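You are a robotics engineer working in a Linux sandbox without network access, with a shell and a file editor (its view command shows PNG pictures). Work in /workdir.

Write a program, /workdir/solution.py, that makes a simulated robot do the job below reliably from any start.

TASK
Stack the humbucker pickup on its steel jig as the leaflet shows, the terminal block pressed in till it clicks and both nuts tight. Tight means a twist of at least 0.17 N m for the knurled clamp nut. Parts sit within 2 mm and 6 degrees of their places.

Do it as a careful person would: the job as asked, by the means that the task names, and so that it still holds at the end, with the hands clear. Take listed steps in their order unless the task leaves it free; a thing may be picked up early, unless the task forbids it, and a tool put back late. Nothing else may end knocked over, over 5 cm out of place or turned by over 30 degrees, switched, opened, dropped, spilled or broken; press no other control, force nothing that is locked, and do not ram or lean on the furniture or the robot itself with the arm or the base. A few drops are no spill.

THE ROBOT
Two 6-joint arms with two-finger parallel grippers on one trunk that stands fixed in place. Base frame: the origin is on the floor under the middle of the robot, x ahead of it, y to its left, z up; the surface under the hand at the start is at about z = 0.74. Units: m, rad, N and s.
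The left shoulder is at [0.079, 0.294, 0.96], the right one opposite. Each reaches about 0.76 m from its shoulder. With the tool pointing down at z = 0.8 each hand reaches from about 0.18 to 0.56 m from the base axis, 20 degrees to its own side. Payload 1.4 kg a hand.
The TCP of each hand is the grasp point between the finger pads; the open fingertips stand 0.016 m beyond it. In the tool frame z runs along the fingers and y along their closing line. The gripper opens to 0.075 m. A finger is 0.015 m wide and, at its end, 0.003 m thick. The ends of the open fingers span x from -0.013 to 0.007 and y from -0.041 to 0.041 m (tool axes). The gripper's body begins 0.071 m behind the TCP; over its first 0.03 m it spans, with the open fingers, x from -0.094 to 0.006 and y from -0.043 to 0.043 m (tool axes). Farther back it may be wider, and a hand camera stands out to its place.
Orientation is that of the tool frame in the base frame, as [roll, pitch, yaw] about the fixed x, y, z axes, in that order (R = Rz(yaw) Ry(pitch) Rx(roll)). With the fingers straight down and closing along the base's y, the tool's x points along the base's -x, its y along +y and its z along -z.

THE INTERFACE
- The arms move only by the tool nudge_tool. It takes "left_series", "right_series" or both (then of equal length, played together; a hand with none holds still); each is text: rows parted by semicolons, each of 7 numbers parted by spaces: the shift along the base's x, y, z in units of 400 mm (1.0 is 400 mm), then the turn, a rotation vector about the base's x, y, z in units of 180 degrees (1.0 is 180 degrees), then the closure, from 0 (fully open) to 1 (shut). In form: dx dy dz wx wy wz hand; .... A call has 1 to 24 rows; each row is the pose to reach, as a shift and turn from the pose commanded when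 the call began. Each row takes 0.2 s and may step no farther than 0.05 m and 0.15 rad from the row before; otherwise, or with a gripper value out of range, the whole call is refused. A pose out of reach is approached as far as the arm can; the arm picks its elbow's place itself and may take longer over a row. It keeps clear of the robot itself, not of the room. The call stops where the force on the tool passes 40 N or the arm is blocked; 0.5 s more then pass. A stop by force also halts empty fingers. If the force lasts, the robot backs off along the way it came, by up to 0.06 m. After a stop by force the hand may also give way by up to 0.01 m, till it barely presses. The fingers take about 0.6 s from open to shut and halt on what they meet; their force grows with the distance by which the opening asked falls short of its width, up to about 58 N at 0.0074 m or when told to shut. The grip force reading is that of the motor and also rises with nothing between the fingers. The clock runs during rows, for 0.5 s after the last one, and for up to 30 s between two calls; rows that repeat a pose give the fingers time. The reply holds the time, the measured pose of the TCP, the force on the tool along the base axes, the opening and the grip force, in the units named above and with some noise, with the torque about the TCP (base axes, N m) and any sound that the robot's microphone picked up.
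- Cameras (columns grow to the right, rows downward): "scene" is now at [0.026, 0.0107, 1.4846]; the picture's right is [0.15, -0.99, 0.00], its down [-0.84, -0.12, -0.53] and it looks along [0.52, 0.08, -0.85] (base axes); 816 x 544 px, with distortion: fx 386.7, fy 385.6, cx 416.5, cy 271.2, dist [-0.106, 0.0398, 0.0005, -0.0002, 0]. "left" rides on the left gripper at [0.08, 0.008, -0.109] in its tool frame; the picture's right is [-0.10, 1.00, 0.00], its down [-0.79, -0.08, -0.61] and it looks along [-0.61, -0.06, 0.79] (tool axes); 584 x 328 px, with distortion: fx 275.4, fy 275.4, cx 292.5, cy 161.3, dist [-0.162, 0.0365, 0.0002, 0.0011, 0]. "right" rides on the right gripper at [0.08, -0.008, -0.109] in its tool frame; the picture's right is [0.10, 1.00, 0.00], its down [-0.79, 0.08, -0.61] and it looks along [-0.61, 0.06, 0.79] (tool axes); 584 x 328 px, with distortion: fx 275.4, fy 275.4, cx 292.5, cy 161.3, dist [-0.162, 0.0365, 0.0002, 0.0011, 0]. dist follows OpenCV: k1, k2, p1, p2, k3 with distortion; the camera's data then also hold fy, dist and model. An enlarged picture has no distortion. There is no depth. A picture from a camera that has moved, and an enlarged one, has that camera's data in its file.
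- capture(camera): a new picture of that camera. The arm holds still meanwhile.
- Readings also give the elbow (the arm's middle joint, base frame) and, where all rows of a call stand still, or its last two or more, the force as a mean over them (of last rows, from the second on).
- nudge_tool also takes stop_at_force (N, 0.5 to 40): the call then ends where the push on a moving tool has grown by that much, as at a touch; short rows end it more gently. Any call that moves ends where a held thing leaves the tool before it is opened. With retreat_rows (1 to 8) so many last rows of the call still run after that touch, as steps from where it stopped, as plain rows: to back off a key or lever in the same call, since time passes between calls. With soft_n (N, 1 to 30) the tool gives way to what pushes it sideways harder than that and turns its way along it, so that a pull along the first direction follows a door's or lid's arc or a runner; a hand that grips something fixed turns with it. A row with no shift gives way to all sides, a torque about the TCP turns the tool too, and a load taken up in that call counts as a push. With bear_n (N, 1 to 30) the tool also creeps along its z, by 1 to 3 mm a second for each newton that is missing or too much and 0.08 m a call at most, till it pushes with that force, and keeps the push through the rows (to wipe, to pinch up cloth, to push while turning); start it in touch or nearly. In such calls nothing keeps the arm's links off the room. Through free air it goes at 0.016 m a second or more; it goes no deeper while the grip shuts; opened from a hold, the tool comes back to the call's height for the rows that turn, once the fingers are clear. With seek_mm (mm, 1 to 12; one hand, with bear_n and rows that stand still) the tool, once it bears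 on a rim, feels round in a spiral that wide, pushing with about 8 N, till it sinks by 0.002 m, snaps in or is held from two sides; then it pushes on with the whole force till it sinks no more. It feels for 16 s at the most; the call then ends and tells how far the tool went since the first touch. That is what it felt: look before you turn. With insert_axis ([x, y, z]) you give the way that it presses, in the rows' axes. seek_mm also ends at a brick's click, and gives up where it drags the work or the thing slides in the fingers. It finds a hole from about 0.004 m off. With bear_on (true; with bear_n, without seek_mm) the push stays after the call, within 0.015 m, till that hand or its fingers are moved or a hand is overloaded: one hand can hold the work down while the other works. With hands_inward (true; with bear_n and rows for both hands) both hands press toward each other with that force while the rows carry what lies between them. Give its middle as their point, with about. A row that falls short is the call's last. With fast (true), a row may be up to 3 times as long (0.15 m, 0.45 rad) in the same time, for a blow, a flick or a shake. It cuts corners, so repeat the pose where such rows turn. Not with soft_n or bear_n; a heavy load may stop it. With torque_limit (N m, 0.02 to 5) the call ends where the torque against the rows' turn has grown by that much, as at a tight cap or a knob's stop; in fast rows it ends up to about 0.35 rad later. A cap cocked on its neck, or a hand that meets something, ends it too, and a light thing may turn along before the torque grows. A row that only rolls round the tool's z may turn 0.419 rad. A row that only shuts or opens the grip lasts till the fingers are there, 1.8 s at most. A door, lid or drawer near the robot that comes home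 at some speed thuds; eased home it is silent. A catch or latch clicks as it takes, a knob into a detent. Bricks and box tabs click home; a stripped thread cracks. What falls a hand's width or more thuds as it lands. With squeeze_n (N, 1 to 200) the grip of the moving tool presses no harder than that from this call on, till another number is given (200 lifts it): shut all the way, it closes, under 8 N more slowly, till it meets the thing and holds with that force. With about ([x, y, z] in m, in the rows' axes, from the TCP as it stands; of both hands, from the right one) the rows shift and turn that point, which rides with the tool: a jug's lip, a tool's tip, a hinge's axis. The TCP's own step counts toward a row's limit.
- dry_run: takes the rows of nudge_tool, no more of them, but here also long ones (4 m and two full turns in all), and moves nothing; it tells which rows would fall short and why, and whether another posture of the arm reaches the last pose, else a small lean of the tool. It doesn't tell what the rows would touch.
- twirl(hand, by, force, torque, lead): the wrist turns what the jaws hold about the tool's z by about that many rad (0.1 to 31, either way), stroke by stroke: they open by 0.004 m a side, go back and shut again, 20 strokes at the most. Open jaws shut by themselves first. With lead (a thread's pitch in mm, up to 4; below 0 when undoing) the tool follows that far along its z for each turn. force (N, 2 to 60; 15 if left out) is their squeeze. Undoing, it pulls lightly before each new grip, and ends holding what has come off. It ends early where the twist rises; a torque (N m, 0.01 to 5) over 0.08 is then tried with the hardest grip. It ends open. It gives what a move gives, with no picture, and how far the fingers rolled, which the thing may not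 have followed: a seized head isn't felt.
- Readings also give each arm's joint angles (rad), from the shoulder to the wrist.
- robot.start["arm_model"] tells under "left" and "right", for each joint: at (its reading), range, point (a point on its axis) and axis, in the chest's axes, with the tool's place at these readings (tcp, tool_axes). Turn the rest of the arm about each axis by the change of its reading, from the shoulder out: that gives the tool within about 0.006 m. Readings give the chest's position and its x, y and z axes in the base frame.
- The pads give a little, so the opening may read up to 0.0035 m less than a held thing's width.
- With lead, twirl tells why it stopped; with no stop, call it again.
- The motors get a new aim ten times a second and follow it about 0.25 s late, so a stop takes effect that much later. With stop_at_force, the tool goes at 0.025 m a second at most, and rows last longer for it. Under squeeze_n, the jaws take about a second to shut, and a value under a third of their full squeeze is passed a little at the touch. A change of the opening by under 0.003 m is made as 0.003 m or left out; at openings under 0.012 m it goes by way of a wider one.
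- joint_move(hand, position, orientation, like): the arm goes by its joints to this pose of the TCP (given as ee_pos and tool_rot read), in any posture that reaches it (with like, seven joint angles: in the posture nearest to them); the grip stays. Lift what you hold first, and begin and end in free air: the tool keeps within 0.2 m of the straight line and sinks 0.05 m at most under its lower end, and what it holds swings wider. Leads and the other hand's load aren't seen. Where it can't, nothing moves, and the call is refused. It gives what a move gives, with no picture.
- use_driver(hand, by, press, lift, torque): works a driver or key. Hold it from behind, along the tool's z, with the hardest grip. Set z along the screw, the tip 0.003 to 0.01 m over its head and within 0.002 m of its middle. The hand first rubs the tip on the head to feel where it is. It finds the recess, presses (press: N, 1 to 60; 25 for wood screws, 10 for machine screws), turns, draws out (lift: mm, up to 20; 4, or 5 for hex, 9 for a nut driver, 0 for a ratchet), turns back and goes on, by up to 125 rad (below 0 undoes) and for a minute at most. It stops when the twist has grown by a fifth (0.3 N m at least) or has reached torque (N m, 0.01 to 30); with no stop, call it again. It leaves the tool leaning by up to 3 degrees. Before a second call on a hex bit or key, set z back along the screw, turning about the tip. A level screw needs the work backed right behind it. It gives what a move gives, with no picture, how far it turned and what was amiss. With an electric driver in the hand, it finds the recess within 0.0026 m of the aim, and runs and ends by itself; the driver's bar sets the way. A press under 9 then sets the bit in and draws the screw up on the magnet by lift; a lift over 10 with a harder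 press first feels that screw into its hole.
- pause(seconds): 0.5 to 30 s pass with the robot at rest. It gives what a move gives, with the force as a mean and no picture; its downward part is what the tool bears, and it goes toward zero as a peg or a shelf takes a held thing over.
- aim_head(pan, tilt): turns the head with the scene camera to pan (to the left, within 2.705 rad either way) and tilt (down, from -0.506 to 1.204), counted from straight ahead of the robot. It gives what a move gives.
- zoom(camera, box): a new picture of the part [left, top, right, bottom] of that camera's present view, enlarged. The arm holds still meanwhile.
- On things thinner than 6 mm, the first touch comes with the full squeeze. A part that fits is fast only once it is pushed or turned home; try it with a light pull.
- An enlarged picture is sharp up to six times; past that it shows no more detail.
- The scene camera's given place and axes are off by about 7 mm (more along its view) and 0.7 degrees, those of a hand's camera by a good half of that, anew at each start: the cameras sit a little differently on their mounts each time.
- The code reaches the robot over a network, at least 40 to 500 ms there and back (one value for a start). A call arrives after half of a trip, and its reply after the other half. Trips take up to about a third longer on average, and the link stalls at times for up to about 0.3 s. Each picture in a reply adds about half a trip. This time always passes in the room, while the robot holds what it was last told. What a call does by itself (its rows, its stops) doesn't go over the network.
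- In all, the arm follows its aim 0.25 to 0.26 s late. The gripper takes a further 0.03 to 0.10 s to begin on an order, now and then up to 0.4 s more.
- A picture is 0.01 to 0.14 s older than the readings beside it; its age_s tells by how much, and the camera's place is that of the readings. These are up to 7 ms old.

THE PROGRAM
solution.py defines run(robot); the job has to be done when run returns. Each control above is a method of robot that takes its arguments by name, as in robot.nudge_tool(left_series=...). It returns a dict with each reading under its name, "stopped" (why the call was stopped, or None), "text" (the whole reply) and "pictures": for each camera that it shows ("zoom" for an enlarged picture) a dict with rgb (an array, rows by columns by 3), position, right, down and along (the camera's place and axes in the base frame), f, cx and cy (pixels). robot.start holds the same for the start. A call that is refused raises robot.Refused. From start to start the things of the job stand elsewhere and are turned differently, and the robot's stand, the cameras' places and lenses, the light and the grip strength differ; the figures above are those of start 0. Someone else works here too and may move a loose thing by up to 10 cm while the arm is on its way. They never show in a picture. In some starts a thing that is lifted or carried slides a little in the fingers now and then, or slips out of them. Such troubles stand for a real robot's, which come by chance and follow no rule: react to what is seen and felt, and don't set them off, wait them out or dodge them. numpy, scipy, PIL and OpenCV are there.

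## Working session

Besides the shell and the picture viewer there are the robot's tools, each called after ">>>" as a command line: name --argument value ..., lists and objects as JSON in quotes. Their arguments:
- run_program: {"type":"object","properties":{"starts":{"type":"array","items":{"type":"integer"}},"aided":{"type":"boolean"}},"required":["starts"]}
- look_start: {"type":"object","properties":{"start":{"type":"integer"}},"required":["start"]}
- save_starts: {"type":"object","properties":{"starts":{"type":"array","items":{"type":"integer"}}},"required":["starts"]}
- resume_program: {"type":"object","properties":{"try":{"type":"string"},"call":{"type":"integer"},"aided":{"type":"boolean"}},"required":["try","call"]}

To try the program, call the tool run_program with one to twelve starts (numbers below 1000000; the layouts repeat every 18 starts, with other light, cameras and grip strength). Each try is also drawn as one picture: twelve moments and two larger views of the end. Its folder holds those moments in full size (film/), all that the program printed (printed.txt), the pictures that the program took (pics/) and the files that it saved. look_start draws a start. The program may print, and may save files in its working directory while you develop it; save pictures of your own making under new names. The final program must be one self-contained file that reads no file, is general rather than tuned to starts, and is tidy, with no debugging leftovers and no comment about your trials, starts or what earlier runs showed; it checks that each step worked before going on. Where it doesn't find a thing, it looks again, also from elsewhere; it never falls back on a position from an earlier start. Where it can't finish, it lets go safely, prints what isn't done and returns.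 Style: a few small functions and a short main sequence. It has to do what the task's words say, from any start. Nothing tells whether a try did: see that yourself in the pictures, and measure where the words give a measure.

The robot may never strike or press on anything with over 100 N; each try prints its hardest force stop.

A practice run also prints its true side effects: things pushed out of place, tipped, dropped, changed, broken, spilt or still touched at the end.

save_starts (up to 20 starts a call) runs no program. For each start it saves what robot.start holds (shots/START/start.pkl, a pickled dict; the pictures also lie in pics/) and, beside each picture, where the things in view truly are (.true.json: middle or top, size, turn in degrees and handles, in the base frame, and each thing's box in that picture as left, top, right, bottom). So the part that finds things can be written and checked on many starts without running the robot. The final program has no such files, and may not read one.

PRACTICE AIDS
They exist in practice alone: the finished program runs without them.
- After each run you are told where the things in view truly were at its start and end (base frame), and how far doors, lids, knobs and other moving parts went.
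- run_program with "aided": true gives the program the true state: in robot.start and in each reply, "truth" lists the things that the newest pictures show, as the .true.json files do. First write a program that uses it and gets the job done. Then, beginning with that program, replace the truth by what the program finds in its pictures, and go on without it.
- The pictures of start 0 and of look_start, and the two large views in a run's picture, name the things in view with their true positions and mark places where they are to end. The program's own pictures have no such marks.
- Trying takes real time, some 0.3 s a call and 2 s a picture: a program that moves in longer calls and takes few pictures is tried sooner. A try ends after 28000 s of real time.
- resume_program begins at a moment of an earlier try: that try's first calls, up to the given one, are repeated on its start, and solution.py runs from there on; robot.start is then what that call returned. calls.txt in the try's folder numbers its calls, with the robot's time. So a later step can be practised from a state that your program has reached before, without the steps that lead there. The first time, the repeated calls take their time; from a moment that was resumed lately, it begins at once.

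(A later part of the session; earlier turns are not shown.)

```bash
cd /workdir/dev; cat p7_hand.py p8_job.py
```

```text
# ---------------------------------------------------------------- taking, putting down and fitting parts

def around(point, reach):
    return point + reach * np.array([[i, j, 0] for i in TWO for j in TWO])


def upward(T):
    """The way up that stays between the fingers, for each mm of height."""
    way = Z - T[2, 1] * T[:3, 1]
    return way / way[2]


def wide_look(arm, point, scene, reach=75):
    """A picture round a point that shows enough of the scene to tell where the hand is."""
    distances = sorted(body.shape.distance(apply(inv(body.T), point)) for body in scene if body.kind != "board")
    view = arm.look(around(point, max(reach, distances[2] + 45)), scene)
    if view.share < 0.3:
        shot(view, scene + arm.own(), "lost")   #D
        raise Trouble("the hand's camera doesn't show what it should")
    return view


def refit(view, bodies, others, shift=2.0, search=3):
    """Moves bodies as one over their support till they meet the picture; tells how well they do."""
    first = bodies[0]
    lift, lean = (0.5, 0.02) if abs(first.T[2, :3]).max() < 0.9999 else (0.05, 2e-4)
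    motion, share = fit([view], bodies, others, pose(first.middle), [shift, shift, lift, lean, lean, shift / first.shape.radius], search)
    for body in bodies:
        body.T = motion @ body.T
    return share


def sight(view, point):
    """A frame at a point, its z along the line of sight."""
    along = unit(point - view.eye)
    right = unit(np.cross(view.T[:3, 1], along))
    return frame(point, right, np.cross(along, right), along)


def widest_gap(ground, T, width):
    rise = ground.rise(T, width, 3).clip(0)
    return max(gap for gap in (3, 5, 7) if ground.rise(T, width, gap) <= rise + 0.5)


def pick(arm, world, part, T, grip, skew):
    """Takes a part with the tool at about pose T, after a good look at it."""
    handling, others = HANDLING[part.kind], without(world, part)
    ground, width, on_part = Ground(others), skewed(handling.widths[grip], skew), inv(part.T) @ T
    up, rise, gap = upward(T), (ground.rise(T, width, 3) - 1.5).clip(0), widest_gap(ground, T, width)
    hover = max(part.top[2] + 18 - apply(T, PAD)[2], rise + 15)
    arm.asked = min(OPEN, width + 2 * gap)
    arm.travel(pose(hover * up) @ T)
    view = wide_look(arm, part.middle, others, part.shape.radius + 45)
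    room = np.clip(min(body.shape.distance(apply(inv(body.T), part.middle)) for body in others) - 10, 0, 14)
    tried = {search: part.at(part.T) for search in (4, 6 + room)}
    part.T = tried[max(tried, key=lambda search: refit(view, [tried[search]], others + arm.own(), 3, search))].T
    for attempt in range(5):
        was = part.T   #D
        share = refit(view, [part], others + arm.own(), 1, 2 * bool(attempt))
        goal = pose(rise * up) @ part.T @ on_part
        miss = offset(goal, arm.tool)
        shot(view, world + arm.own(), "pick"); say(f" pick {getattr(view, 'share', 0):.2f} {share:.2f} part {f6(offset(was, part.T))} err {f6(arm.error)} miss {f6(miss)}")   #D
        if share < 0.3:
            raise Trouble("it is not where it was")
        if attempt and abs(miss[:3] @ goal[:3, 1]) < gap - 1 and norm(miss[:3] - miss[:3] @ goal[:3, 1] * goal[:3, 1]) < 1.5 + attempt / 2:
            break
        above = arm.aim_for(pose(hover * up) @ goal) if miss[2] > 4 else arm.aim
        arm.go(goal, glide(arm.aim, above, 15), 8)
        view = arm.view(around(part.middle, part.shape.radius + 25))
    else:
        raise Trouble("the fingers don't get round it")
    held = inv(arm.tool) @ part.T @ on_part
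    pad, across = apply(held, PAD), pose(turn=-skew * Z)[:3, :3] @ goal[:3, 1] @ arm.tool[:3, :3]
    squared = pose(-pad[1] * Y) @ about(pad, Rotation.align_vectors([Y], [across])[0].as_rotvec())
    arm.held, arm.width = part.at(squared @ inv(arm.tool) @ part.T), handling.widths[grip]
    arm.grip(0, squeeze_n=200)
    say(f" closed {arm.opening:.1f} of {arm.width} force {arm.reply[arm.side + '_grasp_force']} moved {f6(offset(goal, arm.tool))}")   #D
    check_grip(arm)
    arm.play(glide(arm.aim, pose(hover * up) @ arm.aim, 10))
    check_grip(arm)


def check_grip(arm):
    if not -4.5 < arm.opening - arm.width < 2:
        arm.held = None
        raise Trouble("it is not in the grip as it should be")


def check_hold(arm, view, others):
    """Measures how the part sits between the fingers, where it may have slid down or swung."""
    check_grip(arm)
    *hand, held = arm.own()
    pad, across = apply(arm.tool, PAD), arm.tool[:3, 1]
    up = unit(upward(arm.tool))
    pivot, best = frame(pad, np.cross(across, up), across, up), (0, np.eye(4))
    for swing, down, spread in [(0, 0, 1)] + [(swing * DEG, down, 3) for down in (0, 5) for swing in (0, -12, 12, -25, 25)]:
        start = pose(-down * up) @ about(pad, swing * across)
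        motion, share = fit([view], [held.at(start @ held.T)], hand + others, pivot, [0.3, 0.3, spread, 0.005, 0.03 * spread, 0.005], 1 + spread)
        if share > best[0] + 0.05:
            best = share, motion @ start
        if best[0] > 0.6:
            break
    say(f"  hold {best[0]:.2f} {f6(offset(pivot, best[1] @ pivot))} tries {swing / DEG, down, spread}")   #D
    if best[0] < 0.25:
        shot(view, others + arm.own(), "badhold")   #D
        raise Trouble("it doesn't sit in the grip as it should")
    arm.held.T = inv(arm.tool) @ best[1] @ held.T


def close_look(arm, point, others):
    """Sets right, across the line of sight, where the hand is and how it holds the part."""
    check_grip(arm)
    depth = 0.3 if arm.held.shape.radius > 30 else 0.01
    view = arm.view(around(point, arm.held.shape.radius + 16))
    motion, share = fit([view], others, arm.own(), sight(view, point), [0.7, 0.7, depth] + [depth / 100] * 3, 1.5)
    arm.correct(view, motion)
    *hand, held = arm.own()
    step, held_share = fit([view], [held], hand + others, sight(view, held.middle), [0.7, 0.7, depth, 0.005, 0.005, 0.02], 1.5)
    say(f"  close {share:.2f} {f1(turn_of(motion) / DEG)} hold {held_share:.2f} {f6(offset(held.T, step @ held.T))} err {f6(arm.error)}")   #D
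    if held_share < 0.45:
        check_hold(arm, view, others)
    else:
        arm.held.T = inv(arm.tool) @ step @ held.T
    shot(view, others + arm.own(), "close")   #D
    return view


def turn_to_suit(arm, ground, goal):
    """Takes the held part as the one among its equal turns that is handiest to bring to the goal."""
    handling = HANDLING[arm.held.kind]
    costs = tool_costs(arm, ground, goal @ handling.equal @ inv(arm.held.T), arm.width, handling.drop + 6, 0)
    if np.isinf(costs.min()):
        raise Trouble("it can't be put there in this grip")
    arm.held.T = arm.held.T @ inv(handling.equal[costs.argmin()])


def let_go(arm, ground):
    """Opens the fingers as far as there is room and draws them off; returns the pose that the part had."""
    T = arm.tool @ arm.held.T
    arm.grip(arm.width + 2 * widest_gap(ground, arm.tool, arm.width))
    arm.held = None
    arm.play(glide(arm.aim, arm.aim_for(pose(28 * upward(arm.tool)) @ arm.tool), 8))
    return T


def put_by(arm, others, rest):
    """Puts the held part down at a rest; returns the pose that it got."""
    ground = Ground(others)
    turn_to_suit(arm, ground, rest)
    arm.travel(pose(20 * Z) @ rest @ inv(arm.held.T))
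    view = wide_look(arm, rest[:3, 3], others)
    check_hold(arm, view, others)
    shot(view, others + arm.own(), "rest")   #D
    T = rest @ inv(arm.held.T)
    T = pose((ground.rise(T, arm.width, 3) - 2).clip(0) * Z) @ T
    arm.go(pose(2 * Z) @ T, mm=8)
    arm.play(arm.shaken(arm.pressing(T, 2), 6, 0.008))
    say(f" rest {view.share:.2f} err {f6(arm.error)} miss {f6(offset(rest, arm.tool @ arm.held.T))}")   #D
    return let_go(arm, ground)


def stirred(arm, T, depth, size):
    """Aims that press down at pose T while they spiral out to this size, and come back."""
    aim, middle = arm.pressing(T, depth), apply(T @ arm.held.T, arm.held.shape.middle)
    twist = 0.004 if arm.held.shape.radius > 30 else 0
    return [pose(r * np.array([np.cos(1.05 * i + size), np.sin(1.05 * i + size), 0])) @ about(middle, r * twist * np.sin(1.7 * i) * Z) @ aim
            for i, r in enumerate(np.r_[np.linspace(size - 1.5, size, 12), size / 2, 0])]


def engage(arm, others, stack, guide, at, test=0):
    """Brings the held part onto the posts, pins or hole that guide it."""
    handling, bias = HANDLING[arm.held.kind], np.zeros(3) + test

    def rim(height=0):
        return pose(bias) @ guide.T @ pose(at + (handling.rim + height) * Z)

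    def miss():
        return offset(rim(), arm.tool @ arm.held.T)

    turn_to_suit(arm, Ground(others), rim(-handling.rim))
    arm.travel(rim(16) @ inv(arm.held.T))
    view = wide_look(arm, rim(-handling.rim)[:3, 3], others, 100)
    was = guide.T   #D
    share = refit(view, stack, without(others, *stack) + arm.own())
    if share < 0.3:
        raise Trouble("the jig is not where it was")
    check_hold(arm, view, others)
    shot(view, others + arm.own(), "wide"); say(f" wide {view.share:.2f} {share:.2f} stack {f6(offset(was, guide.T))} err {f6(arm.error)} miss {f6(miss())}")   #D
    for attempt in range(6):
        for _ in range(3):
            arm.go(rim(5) @ inv(arm.held.T), mm=8)
            close_look(arm, rim()[:3, 3], others)
            say(f" hover miss {f6(miss())}")   #D
            if norm(miss()[:2]) < 1.5 + attempt and norm(miss()[3:]) < 1.2 * DEG:
                break
        T = rim() @ inv(arm.held.T)
        down = [arm.pressing(pose(z * Z) @ T, depth) for z, depth in zip(np.linspace(4, 0, 4), np.linspace(1, 4.5, 4))]
        for size in (3, 4.5, 6)[:2 + (attempt > 0)]:
            arm.play(down + stirred(arm, T, handling.load, size))
            down = []
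            say(f" stir {size} miss {f6(miss())}")   #D
            if miss()[2] < -2.5:
                return
        view = close_look(arm, rim()[:3, 3], others)
        say(f" touch miss {f6(miss())}")   #D
        if miss()[2] < -2.5:
            return
        ray = unit(view.eye - rim()[:3, 3])
        bias += ray * ray[2] * miss()[2] / (ray[2] ** 2 + 0.25)
    raise Trouble("it doesn't go in")


def lower(arm, ground, goal):
    """Slides the held part down its guide, as far as the fingers can follow, and stirs it where it catches."""
    def height():
        return (arm.tool @ arm.held.T - goal)[2, 3]

    T = pose((arm.tool @ arm.held.T - goal)[:3, 3] * [1, 1, 0]) @ goal @ inv(arm.held.T)
    low, size = (ground.rise(T, arm.width, 3) - 1).clip(0), 2
    while height() > low + 1.5 and size < 7:
        before = height()
        depth = min(before - low + 5, 12)
        arm.play(stirred(arm, pose((before - depth + 5) * goal[:3, 2]) @ T, 5, size))
        size = size + 1.5 if height() > before - 1.5 else 2
        say(f" lower to {low:.1f} miss {f6(offset(goal, arm.tool @ arm.held.T))}")   #D
    arm.play(arm.shaken(arm.pressing(pose(height() * goal[:3, 2]) @ T, 1.5), 6))


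def height_of(arm, part, others, stack):
    """How far a part stands above its place; its pose there is set right."""
    view = wide_look(arm, part.middle, others + [part], 100)
    refit(view, stack + [part], without(others, *stack) + arm.own(), 1, 1)
    view = arm.view(around(part.middle, part.shape.radius + 25))
    arm.correct(view, fit([view], others, arm.own() + [part], sight(view, part.middle), [0.7, 0.7, 0.01] + [1e-4] * 3, 1)[0])
    fits = [(fit([view], [part.at(pose(z * Z) @ part.T)], others + arm.own(), pose(part.middle), [0.03, 0.03, 1.5, 0.01, 0.01, 0.005], 0), z)
            for z in (0, 2, 4, 6, 8.5, 11)]
    (motion, share), z = max(fits, key=lambda found: found[0][1] - 0.005 * found[1])
    seen = motion @ pose(z * Z) @ part.T
    shot(view, others + [part.at(seen)] + arm.own(), "placed"); say(f" placed {share:.2f} off {f6(offset(part.T, seen))}", 1)   #D
    if share < 0.3:
        raise Trouble("it is not to be seen in its place")
    height = seen[2, 3] - part.T[2, 3]
    if height < 2 and part.shape.radius > 30:
        refit(view, [part], others + arm.own(), 0.3, 0)
    return height


def press_home(arm, ground, goal):
    """Pushes the held block down, harder and harder, till it clicks."""
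    T = pose(((arm.tool @ arm.held.T) - goal)[:3, 3] * [1, 1, 0]) @ goal @ inv(arm.held.T)
    last = 8
    for depth in range(16, 81, 8):
        arm.play([arm.pressing(T, d) for d in np.linspace(last, depth, 4)])
        last = depth
        say(f" press {depth} miss {f6(offset(goal, arm.tool @ arm.held.T))} F {arm.reply[arm.side + '_contact_force']}")   #D
        if "click" in arm.reply["text"]:
            break
    arm.play([arm.pressing(T, d) for d in np.linspace(last, 2, 8)])


# ---------------------------------------------------------------- the job

class Bench:
    """The robot and what it knows of the table: what is fixed, the jig with its stack, and the loose parts."""

    def __init__(self, robot):
        self.robot, self.camera = robot, Camera(robot, "scene")
        self.arms = [Arm(robot, side) for side in ("left", "right")]
        self.fixed, self.stack, self.loose = [], [], []
        robot.aim_head(pan=0.1, tilt=0.98)
        self.eye = camera_pose(robot.capture(camera="scene")["pictures"]["scene"])

    @property
    def world(self):
        return self.fixed + self.stack + self.loose

    def overview(self):
        """The table round the green mat, as the head sees it with the arms out of the way."""
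        for arm in self.arms:
            arm.park()
        whole = self.camera.zoom(self.eye, [[x, y, MAT] for x in (300, 750) for y in (-450, 700)])
        patch = largest(green(whole.rgb), 3)
        if not len(patch):
            raise Trouble("the board is not to be seen")
        corners = whole.on_level(patch, MAT)
        middle = (corners.min(0) + corners.max(0)) / 2 - 15 * X
        return Overview([self.camera.zoom(self.eye, around(middle + [x, y, 0], 165)) for x in (-130, 130) for y in (-295, 0, 295)], middle)

    def survey(self):
        """Finds everything anew."""
        view = self.overview()
        world = find_board(view)
        if not world:
            raise Trouble("the board is not to be seen")
        world += find_leaflet(view, world[0])
        for body in world:
            view.explain(body, [])
        self.fixed, self.loose = world[:], []
        self.find_stack(view, world)
        for kind in LOOKS:
            missing = sum(step[0] == kind for step in STEPS[len(self.stack):])
            self.loose += find(view, world, kind, missing) if missing else []
        say("survey " + " ".join(f"{b.kind[:2]}{b.colour[:1]}{b.score:.2f}" for b in self.loose), 1); keep(view, self.world)   #D

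    def find_stack(self, view, world):
        """Finds the jig and moves what is stacked along with it; a bare jig is taken so that the plate's tab comes to the front."""
        if not find(view, world, "jig", 1):
            raise Trouble("the jig is not to be seen")
        jig = world.pop()
        stack = self.stack or [jig]
        ways = [[body.at(jig.T @ turn @ inv(stack[0].T) @ body.T) for body in stack] for turn in HALF_TURN]
        self.stack = max(ways, key=lambda way: refit(view, way, world, 1, 0) if way[1:] else way[0].T[0, 1])
        world += self.stack
        for body in self.stack[1:]:
            view.explain(body, near(world, body))

    def get_bearings(self):
        """Lets each arm find out where its camera and its hand truly are."""
        for arm in self.arms:
            way = unit((self.fixed[0].middle - arm.base) * [1, 1, 0])
            spot = (arm.base + 360 * way) * [1, 1, 0] + 880 * Z
            self.turn_to(arm)
            arm.travel(pose(spot, np.arctan2(way[1], way[0]) * Z) @ pose(turn=175 * DEG * Y))
            arm.calibrate()
            view = arm.look(around(spot + 110 * way - 130 * Z, 300), self.world)
            for body in self.fixed[1:4] + self.stack + self.loose:
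                if view.shows(view.project(body.corners)).all():
                    refit(view, [body], near(self.world, body) + arm.own(), 1, 0)
            shot(view, self.world + arm.own(), "bearings"); say(f"bearings {arm.side} {view.share:.2f} {f6(arm.error)}", 1)   #D

    def turn_to(self, arm):
        for other in without(self.arms, arm):
            other.park()

    def advance(self):
        """Moves a part for the next step: to its place, or to where it can be taken better."""
        kind, colour, guide, at = STEPS[len(self.stack)]
        guide = self.stack[guide]
        parts = [part for part in self.loose if (part.kind, part.colour) == (kind, colour)]
        if not parts:
            raise Trouble("it is not to be seen")
        _, part, arm, T, grip, skew, rest = min((plan(self.arms, self.world, part, guide.T @ pose(at)) for part in parts), key=lambda move: move[0])
        say(f"{len(self.stack)} {kind} {colour} at {f1(part.middle)} {arm.side} cost {_:.0f} tilt {np.arctan2(-T[2, 0], -T[2, 2]) / DEG:.0f} skew {skew / DEG:.0f} rest {rest is not None and f1(rest[:3, 3])}", 1)   #D
        if np.isinf(_):
            raise Trouble("there is no way to take it to its place")
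        self.turn_to(arm)
        pick(arm, self.world, part, T, grip, skew)
        others = without(self.world, part)
        if rest is not None:
            part.T = put_by(arm, others, rest)
            part.T = pose((part.T - rest)[:3, 3] * [1, 1, 0]) @ rest
            if leans(part):
                self.survey()
            return
        engage(arm, others, self.stack, guide, at)
        ground, goal = Ground(others), guide.T @ pose(at)
        {"block": press_home, "nut": screw_down}.get(kind, lower)(arm, ground, goal)
        let_go(arm, ground)
        part.T = goal
        height_of(arm, part, others, self.stack)
        self.loose.remove(part)
        self.stack.append(part)


def screw_down(arm, ground, goal):
    raise SystemExit


def run(robot):
    robot = Tap(robot)   #D
    bench = restore(robot) or Bench(robot)
    try:
        if not bench.stack:
            bench.survey()
            bench.get_bearings()
        while len(bench.stack) < min(STOP, len(STEPS)):
            checkpoint(bench)   #D
            bench.advance()
        checkpoint(bench)   #D
    except Trouble as trouble:
        say(f"TROUBLE {trouble}", 1)
    finally:
        save()
```

```bash
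cd /workdir/dev; cat p3_vision.py p5_plan.py
```

```text
# ---------------------------------------------------------------- fitting shapes to pictures

class View:
    """An enlarged picture, its camera's pose and its colour gradients."""

    def __init__(self, picture, T):
        self.T, self.rgb, self.f = T, picture["rgb"], picture["f"]
        self.centre = np.array([picture["cx"], picture["cy"]])
        self.size = np.array(self.rgb.shape[1::-1])
        self.tone = cv2.GaussianBlur(np.log(self.rgb.astype(np.float32) + 25), (0, 0), 1.0)
        self.gx = cv2.Sobel(self.tone, -1, 1, 0, scale=1 / 8)
        self.gy = cv2.Sobel(self.tone, -1, 0, 1, scale=1 / 8)
        self.grain = max(0.002, float(np.percentile(norm(self.gx[::4, ::4]), 35)))

    @property
    def eye(self):
        return self.T[:3, 3]

    def project(self, points):
        c = (points - self.eye) @ self.T[:3, :3]
        return c[..., :2] / np.maximum(c[..., 2:], 1) * self.f + self.centre

    def ray(self, pixels):
        flat = (np.asarray(pixels) - self.centre) / self.f
        return np.concatenate([flat, np.ones_like(flat[..., :1])], -1) @ self.T[:3, :3].T

    def on_level(self, pixels, z):
        ray = self.ray(pixels)
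        return self.eye + ray * ((z - self.eye[2]) / ray[..., 2:])

    def shows(self, pixels, border=3):
        return ((pixels > border) & (pixels < self.size - 1 - border)).all(-1)

    def sample(self, image, pixels):
        flat = pixels.astype(np.float32).reshape(len(pixels), -1, 2)
        return cv2.remap(image, flat, None, cv2.INTER_LINEAR).reshape(*pixels.shape[:-1], -1)

    def contrast(self, pixels, normals):
        """How strongly an edge with these normals shows at these pixels."""
        gx, gy = self.sample(self.gx, pixels), self.sample(self.gy, pixels)
        nx, ny = normals[..., :1], normals[..., 1:]
        return (norm(gx * nx + gy * ny) - 0.8 * norm(gx * ny - gy * nx)).clip(0)

    def belief(self, contrast, faint=0.008):
        return contrast ** 2 / (contrast ** 2 + (3 * self.grain) ** 2 + faint ** 2)


def camera_pose(picture):
    T = frame(1000 * np.array(picture["position"]), picture["right"], picture["down"], picture["along"])
    return pose(T[:3, 3], turn_of(T))


def outline(view, bodies, others=(), most=700):
    """The bodies' edge points that the view should show, with their pixels and normals in the picture."""
    points, tangents, lengths = [], [], []
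    for body in bodies:
        seen = body.shape.facing(apply(inv(body.T), view.eye))
        points.append(apply(body.T, body.shape.points[seen]))
        tangents.append(body.shape.tangents[seen] @ body.T[:3, :3].T)
        lengths.append(body.shape.lengths[seen])
    points, tangents, lengths = np.vstack(points), np.vstack(tangents), np.concatenate(lengths)
    pixels = view.project(points)
    along = view.project(points + tangents) - pixels
    spans = np.cumsum(norm(along) * lengths * view.shows(pixels))
    keep = np.flatnonzero(np.diff(spans // max(2.5, spans[-1] / most), prepend=0))
    for body in [*bodies, *others]:
        to_body = inv(body.T)
        margin = 0.4 if body.kind == "finger" and body not in bodies else -0.2
        keep = keep[~body.shape.hides(apply(to_body, points[keep]), apply(to_body, view.eye), margin)]
    return points[keep], pixels[keep], unit(along[keep])[:, ::-1] * [1, -1]


def support(view, pixels, normals, faint=0.008):
    """For each edge point, how well the picture bears it out, from 0 to 1."""
    if not len(pixels):
        return np.zeros(0)
    line = pixels[:, None] + np.arange(-3, 4)[:, None] * normals[:, None]
    contrast = view.contrast(line, normals[:, None])
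    top = contrast[:, 2:5].max(1)
    return view.belief(top, faint) * (top >= 0.9 * contrast.max(1))


def best_shift(view, pixels, normals, reach):
    """The shift in the picture, within the reach, that lays the edge points best on edges."""
    few = slice(None, None, max(1, len(pixels) // 160))
    shift = np.zeros(2)
    for span, step in ((reach, max(2, reach / 14)), (max(2, reach / 14), max(1, reach / 42))):
        side = np.arange(-span, span + 0.01, step)
        shifts = shift + np.stack(np.meshgrid(side, side), -1).reshape(-1, 2)
        score = view.belief(view.contrast(pixels[few, None] + shifts, normals[few, None])).mean(0)
        shift = shifts[np.argmax(score * (1 - 0.12 * (norm(shifts) / reach) ** 2))]
    return shift


def edge_offsets(view, pixels, normals, reach):
    """Along each normal, the edges that the picture has: their offsets and how much each is to be believed."""
    steps = np.arange(-reach - 1, reach + 2.0)
    c = view.contrast(pixels[:, None] + steps[:, None] * normals[:, None], normals[:, None])
    a, b, c = c[:, :-2], c[:, 1:-1], c[:, 2:]
    offsets = steps[1:-1] + np.clip(0.5 * (a - c) / (a - 2 * b + c - 1e-9), -0.5, 0.5)
    return offsets, ((b > a) & (b >= c)) * view.belief(b) * (b / (b.max(1, keepdims=True) + 1e-9)) ** 0.5


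def fit(views, bodies, others, pivot, spread, search=0, reaches=(9, 5, 3)):
    """Moves the bodies as one till their edges meet those in the views.

    The spread tells how far they may be off along and about the pivot's axes, the search how many mm sideways
    they are first looked for. Returns the motion and the share of the edges that were found."""
    spread, change, share = np.array(spread, float), np.zeros(6), 0.0
    for turn, reach in enumerate(reaches):
        moved = pivot @ pose(change[:3], change[3:])
        now = [b.at(moved @ inv(pivot) @ b.T) for b in bodies]
        rows = []
        for view in views:
            points, pixels, normals = outline(view, now, others)
            if len(points) < 8:
                continue
            nudges = [moved @ pose(d[:3], d[3:]) @ inv(moved) for d in np.eye(6) * 1e-3]
            slopes = np.stack([((view.project(apply(n, points)) - pixels) * normals).sum(1) for n in nudges], 1) * 1e3
            shift = np.zeros(2)
            if search and turn == 0:
                shift = best_shift(view, pixels, normals, search * view.f / np.median(norm(points - view.eye)))
            offsets, beliefs = edge_offsets(view, pixels + shift, normals, reach)
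            rows.append((slopes, offsets + (normals @ shift)[:, None], beliefs, normals @ shift))
        if not rows:
            return np.eye(4), 0.0
        slopes, offsets, beliefs, guess = (np.concatenate(part) for part in zip(*rows))
        index = np.arange(len(slopes))
        for width in np.geomspace(0.7 * reach, 0.3 * reach, 4):
            weights = beliefs * np.exp(-0.5 * ((offsets - guess[:, None]) / width) ** 2)
            pick = weights.argmax(1)
            weighted = slopes.T * weights[index, pick] / (width ** 2 * max(1, len(slopes) / 150))
            step = np.linalg.solve(weighted @ slopes + np.diag(spread ** -2.0),
                                   weighted @ offsets[index, pick] - change / spread ** 2)
            guess = slopes @ step
        change += step
        share = float(((beliefs > 0.3) & (np.abs(offsets - guess[:, None]) < 1.5)).any(1).mean())
    return pivot @ pose(change[:3], change[3:]) @ inv(pivot), share



# ---------------------------------------------------------------- choosing grips

PAD = 10 * Z                        # the point between the pads that goes to a part's grip point
ROOMS = np.array([1, 3, 6, 10, 16])  # by how much the height maps are widened
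RELAY = 5                           # the cost of putting a part by and taking it anew
HALF_TURN = [np.eye(4), pose(turn=np.pi * Z)]
ROUND = [pose(turn=a * DEG * Z) for a in range(0, 360, 10)]


def both_ways_up(turns, height):
    return turns + [T @ about(height / 2 * Z, np.pi * X) for T in turns]


def grips(width, axis, points, step=5):
    """Tool poses all round a closing axis, in the part's frame, each with its width and its cost."""
    across = np.cross(axis, [1, 1, 1]) * [abs(axis[1]), abs(axis[2]), abs(axis[0])]
    across = unit(across)
    return [(pose(point, a * DEG * axis) @ frame((0, 0, 0), np.cross(way * axis, across), way * axis, across) @ pose(-PAD),
             width, cost) for *point, cost in points for way in TWO for a in np.arange(0, 360, step)]


class Handling:
    """For a kind: its grips, the turns that leave it the same, the ways it may be put by, how much higher it may be taken,
    how far it may drop into its place, and how high over that place it meets what guides it."""
    load = 9

    def __init__(self, grips, equal, rests, rise, drop, rim):
        self.grips, self.widths, self.costs = (np.array(column) for column in zip(*grips))
        self.equal, self.rests, self.rise, self.drop, self.rim = np.array(equal), turned(rests, 45), rise, drop, rim


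def turned(ways, step):
    return [pose(turn=yaw * DEG * Z) @ pose(turn=np.array(lie) * DEG) for lie, span in ways for yaw in range(0, span, step)]


ALONG = (-30, -15, 0, 15, 30)
HANDLING = {
    "plate": Handling(grips(58, Y, [(x, 0, 3.5, 0) for x in (-25, 25)]), HALF_TURN[:1], [(FLAT, 360)], 1.5, 8, 37.5),
    "block": Handling(grips(18, X, [(0, 0, 9, 0)]) + grips(10, Y, [(0, 0, 10, 0.5)]), HALF_TURN, [(SIDE, 360)], 6, 1, 4.8),
    "coil": Handling(grips(24, Y, [(x, 0, 16, abs(x) / 15) for x in ALONG]) + grips(16, Z, [(0, 6, 8, 0)]),
                     both_ways_up(HALF_TURN, 16), [(FLAT, 180)], 2, 10.7, 13.5),
    "pole": Handling(grips(9.4, Y, [(0, 0, 17, 0)]), both_ways_up(ROUND, 23), [(FLAT, 1), (SIDE, 180)], 6, 10, 16),
    "cover": Handling(grips(58, Y, [(x, 0, 12, abs(x) / 15) for x in ALONG]), HALF_TURN, [(FLAT, 180)], 4, 5, 35.5),
    "sleeve": Handling(grips(14, Y, [(0, 0, 14, 0)]), both_ways_up(ROUND, 20), [(FLAT, 1), (SIDE, 180)], 4, 10, 33),
    "nut": Handling(grips(24.8, Y, [(0, 0, 9, 0)], 2.5), ROUND, [(FLAT, 1)], 3, 0, 13),
}


def hand_points():
    """Points on the outside of the hand: place, side, whether the finger's opening moves it, and the room it needs."""
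    rows = []
    for z in (17, 12, 7, 0, -10, -22, -36, -52):
        far, thick = -5 - 1.31 * (16 - z), np.interp(z, [-66, -10, 16], [28, 7.2, 2.8])
        rows += [(x, side * y, z, side, opens, z < 0) for side in TWO for x in (far, far / 2 + 3, 6)
                 for y, opens in ((0, 0), (0, 1), (thick, 1))]
    rows += [(x, y, -71, 0, 0, 2) for x in np.linspace(-94, 6, 5) for y in np.linspace(-45, 45, 4)]
    rows += [(x, y, z, 0, 0, 2) for x, z in ((72, -99), (92, -108), (104, -126), (20, -166)) for y in (-22, 0, 22)]
    rows += [(-100, y, z, 0, 0, 3) for y in (-45, 0, 45) for z in (-100, -166)]
    return np.array(rows, float)


class Ground:
    """Height maps of the table with these bodies on it, in steps of 1 mm."""
    corner, hand = np.array([100, -600]), hand_points()

    def __init__(self, bodies):
        heights = np.full((1400, 800), TABLE, np.float32)
        for body in bodies:
            for corners, planes in zip(body.shape.solids, body.shape.planes):
                corners, planes = (apply(body.T, corners)[:, :2] - self.corner).round().astype(np.int32), planes @ inv(body.T)
                low = (corners := corners.clip(0, [799, 1399]).astype(np.int32)).min(0)
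                patch = cv2.fillConvexPoly(np.zeros(np.ptp(corners, axis=0)[::-1] + 1, np.uint8), cv2.convexHull(corners - low), 1)
                x, y = (np.argwhere(patch)[:, ::-1] + low).T
                roofs = planes[planes[:, 2] > 0.5]
                tops = -(np.column_stack([x, y]) + self.corner) @ (roofs[:, :2] / roofs[:, 2:3]).T - roofs[:, 3] / roofs[:, 2]
                heights[y, x] = np.maximum(heights[y, x], tops.min(1))
            for corners, _ in body.shape.rims if body.kind == "tray" else ():
                cv2.fillConvexPoly(heights, (apply(body.T, corners)[:, :2] - self.corner).round().astype(np.int32), MAT)
        self.maps = np.stack([cv2.dilate(heights, cv2.getStructuringElement(cv2.MORPH_ELLIPSE, (2 * r + 1,) * 2)) for r in ROOMS])

    def height(self, points, room=0):
        x, y = np.moveaxis((points[..., :2] - self.corner + 0.5).astype(int), -1, 0)
        return self.maps[room, y.clip(0, 1399), x.clip(0, 799)]

    def rise(self, T, width, gap, more=0):
        """How far the hand at these poses has to rise to be clear, its fingers a gap away from the part."""
        side, opens, room = self.hand[:, 3], self.hand[:, 4], self.hand[:, 5].astype(int)
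        out = side * (np.asarray(width)[..., None] / 2 + opens * gap)
        points = self.hand[:, :3] @ T[..., :3, :3].swapaxes(-1, -2) + T[..., None, :3, 3] + out[..., None] * T[..., None, :3, 1]
        return (self.height(points, room + more) + ROOMS[room] - points[..., 2]).max(-1)


for name, way in HANDLING.items():      # a grip costs more the more of the part reaches out of the camera's view
    way.costs = way.costs + [(apply(inv(grip), SHAPES[name].corners) @ [1, 0, 0.16] - 58).max().clip(0) / 8 for grip in way.grips]


def tool_costs(arm, ground, T, width, may_rise, spare=0.04):
    """How awkward it is for an arm to come down to each of these tool poses; infinite where it can't."""
    cost = np.full(T.shape[:-2], np.inf)
    ok = T[..., 2, 2] < -0.4
    margin = np.minimum(arm.margin(T[ok]), arm.margin(pose(30 * Z) @ T[ok]))
    ok[ok], margin = margin > spare, margin[margin > spare]
    T, width = T[ok], np.broadcast_to(width, ok.shape)[ok]
    rise = ground.rise(T, width, 3).clip(0)
    cramped = (ground.rise(T, width, 6, 1) - rise).clip(0, 12)
    tilt = np.hypot(np.arctan2(-T[:, 2, 0], -T[:, 2, 2]) - 5 * DEG, 2 * np.arcsin(T[:, 2, 1]))
    cost[ok] = np.where(rise <= may_rise, (tilt / 0.45) ** 2 + 0.15 / margin + 0.2 * rise + 0.2 * cramped, np.inf)
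    return cost


def grip_costs(arms, ground, kind, T, may_rise, skew=0):
    """For each arm and grip, the cost of holding a part at pose T, and the tool's pose. A skewed grip turns the part as it shuts."""
    handling = HANDLING[kind]
    tools = (T @ handling.equal)[:, None] @ handling.grips
    pads = (tools @ pose(PAD))[..., :3, 3]
    tools = pose(turn=skew * Z) @ tools
    tools[..., :3, 3] += pads - apply(pose(turn=skew * Z), pads)
    widths = skewed(handling.widths, skew)
    costs = np.array([tool_costs(arm, ground, tools, widths, may_rise) for arm in arms]) + np.where(widths < OPEN - 5, 0, np.inf)
    return costs.min(1) + handling.costs / 2, tools[costs.argmin(1), np.arange(len(widths))]


def skewed(width, skew):
    return width / np.cos(skew) + 20 * np.tan(abs(skew))


def rests(board, ground, kind, turns, most=4):
    """Clear poses on the table in front of the board, a few for each turn."""
    spots = [apply(board.T, (along, -out, TABLE - MAT)) for along in range(-330, 331, 55) for out in (175, 215)]
    spots.sort(key=lambda spot: abs(spot[1] - board.T[1, 3] / 2))
    poses = []
    for body in (Body(kind, turn) for turn in turns):
        points = apply(body.T, body.shape.points[::4]) - body.middle
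        clear = [spot for spot in spots if ground.height(spot + points, -1).max() < TABLE + 1]
        poses += [pose(spot - [*body.middle[:2], body.corners[:, 2].min()]) @ body.T for spot in clear[:2 * most:2] + clear[3:2 * most:4]]
    return poses


def on_its_side(part):
    return part.kind == "coil" and abs(part.T[2, 2]) < 0.6


def plan(arms, world, part, goal):
    """The cheapest way of a part to its goal: cost, part, and the first move's arm, tool pose, grip, skew and rest (None: the goal)."""
    ground, handling = Ground(without(world, part)), HANDLING[part.kind]
    take = grip_costs(arms, ground, part.kind, part.T, handling.rise)
    give = grip_costs(arms, ground, part.kind, goal, handling.drop)[0]
    busy = np.array([[0.7 * arm.parked] for arm in arms])
    moves = [(take[0] + give + busy, take[1], 0, None)]
    if moves[0][0].min() > 2 * RELAY:
        poses = rests(world[0], ground, part.kind, turned([(TIPPED, 360)], 45) if on_its_side(part) else handling.rests)
        holds = np.array([grip_costs(arms, ground, part.kind, T, 1 if T[2, 2] > 0.9 else handling.rise)[0] for T in poses]).reshape(len(poses), *give.shape)
        onward = np.zeros(len(poses)) if on_its_side(part) else (holds + give).min((1, 2), initial=np.inf)
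        onward = np.minimum(onward, [((hold + holds).min((1, 2)) + onward).min() + RELAY for hold in holds])
        for skew in np.array([0, -20, 20, -35, 35, -50, 50]) * DEG:
            costs, tools = grip_costs(arms, ground, part.kind, part.T, handling.rise, skew)
            moves += [(costs + hold + rest + RELAY + 14 * abs(skew), tools, skew, T) for hold, rest, T in zip(holds, onward, poses)]
    costs, tools, skew, rest = min(moves, key=lambda move: move[0].min())
    arm, grip = np.unravel_index(costs.argmin(), costs.shape)
    return costs.min(), part, arms[arm], tools[arm, grip], grip, skew, rest
```

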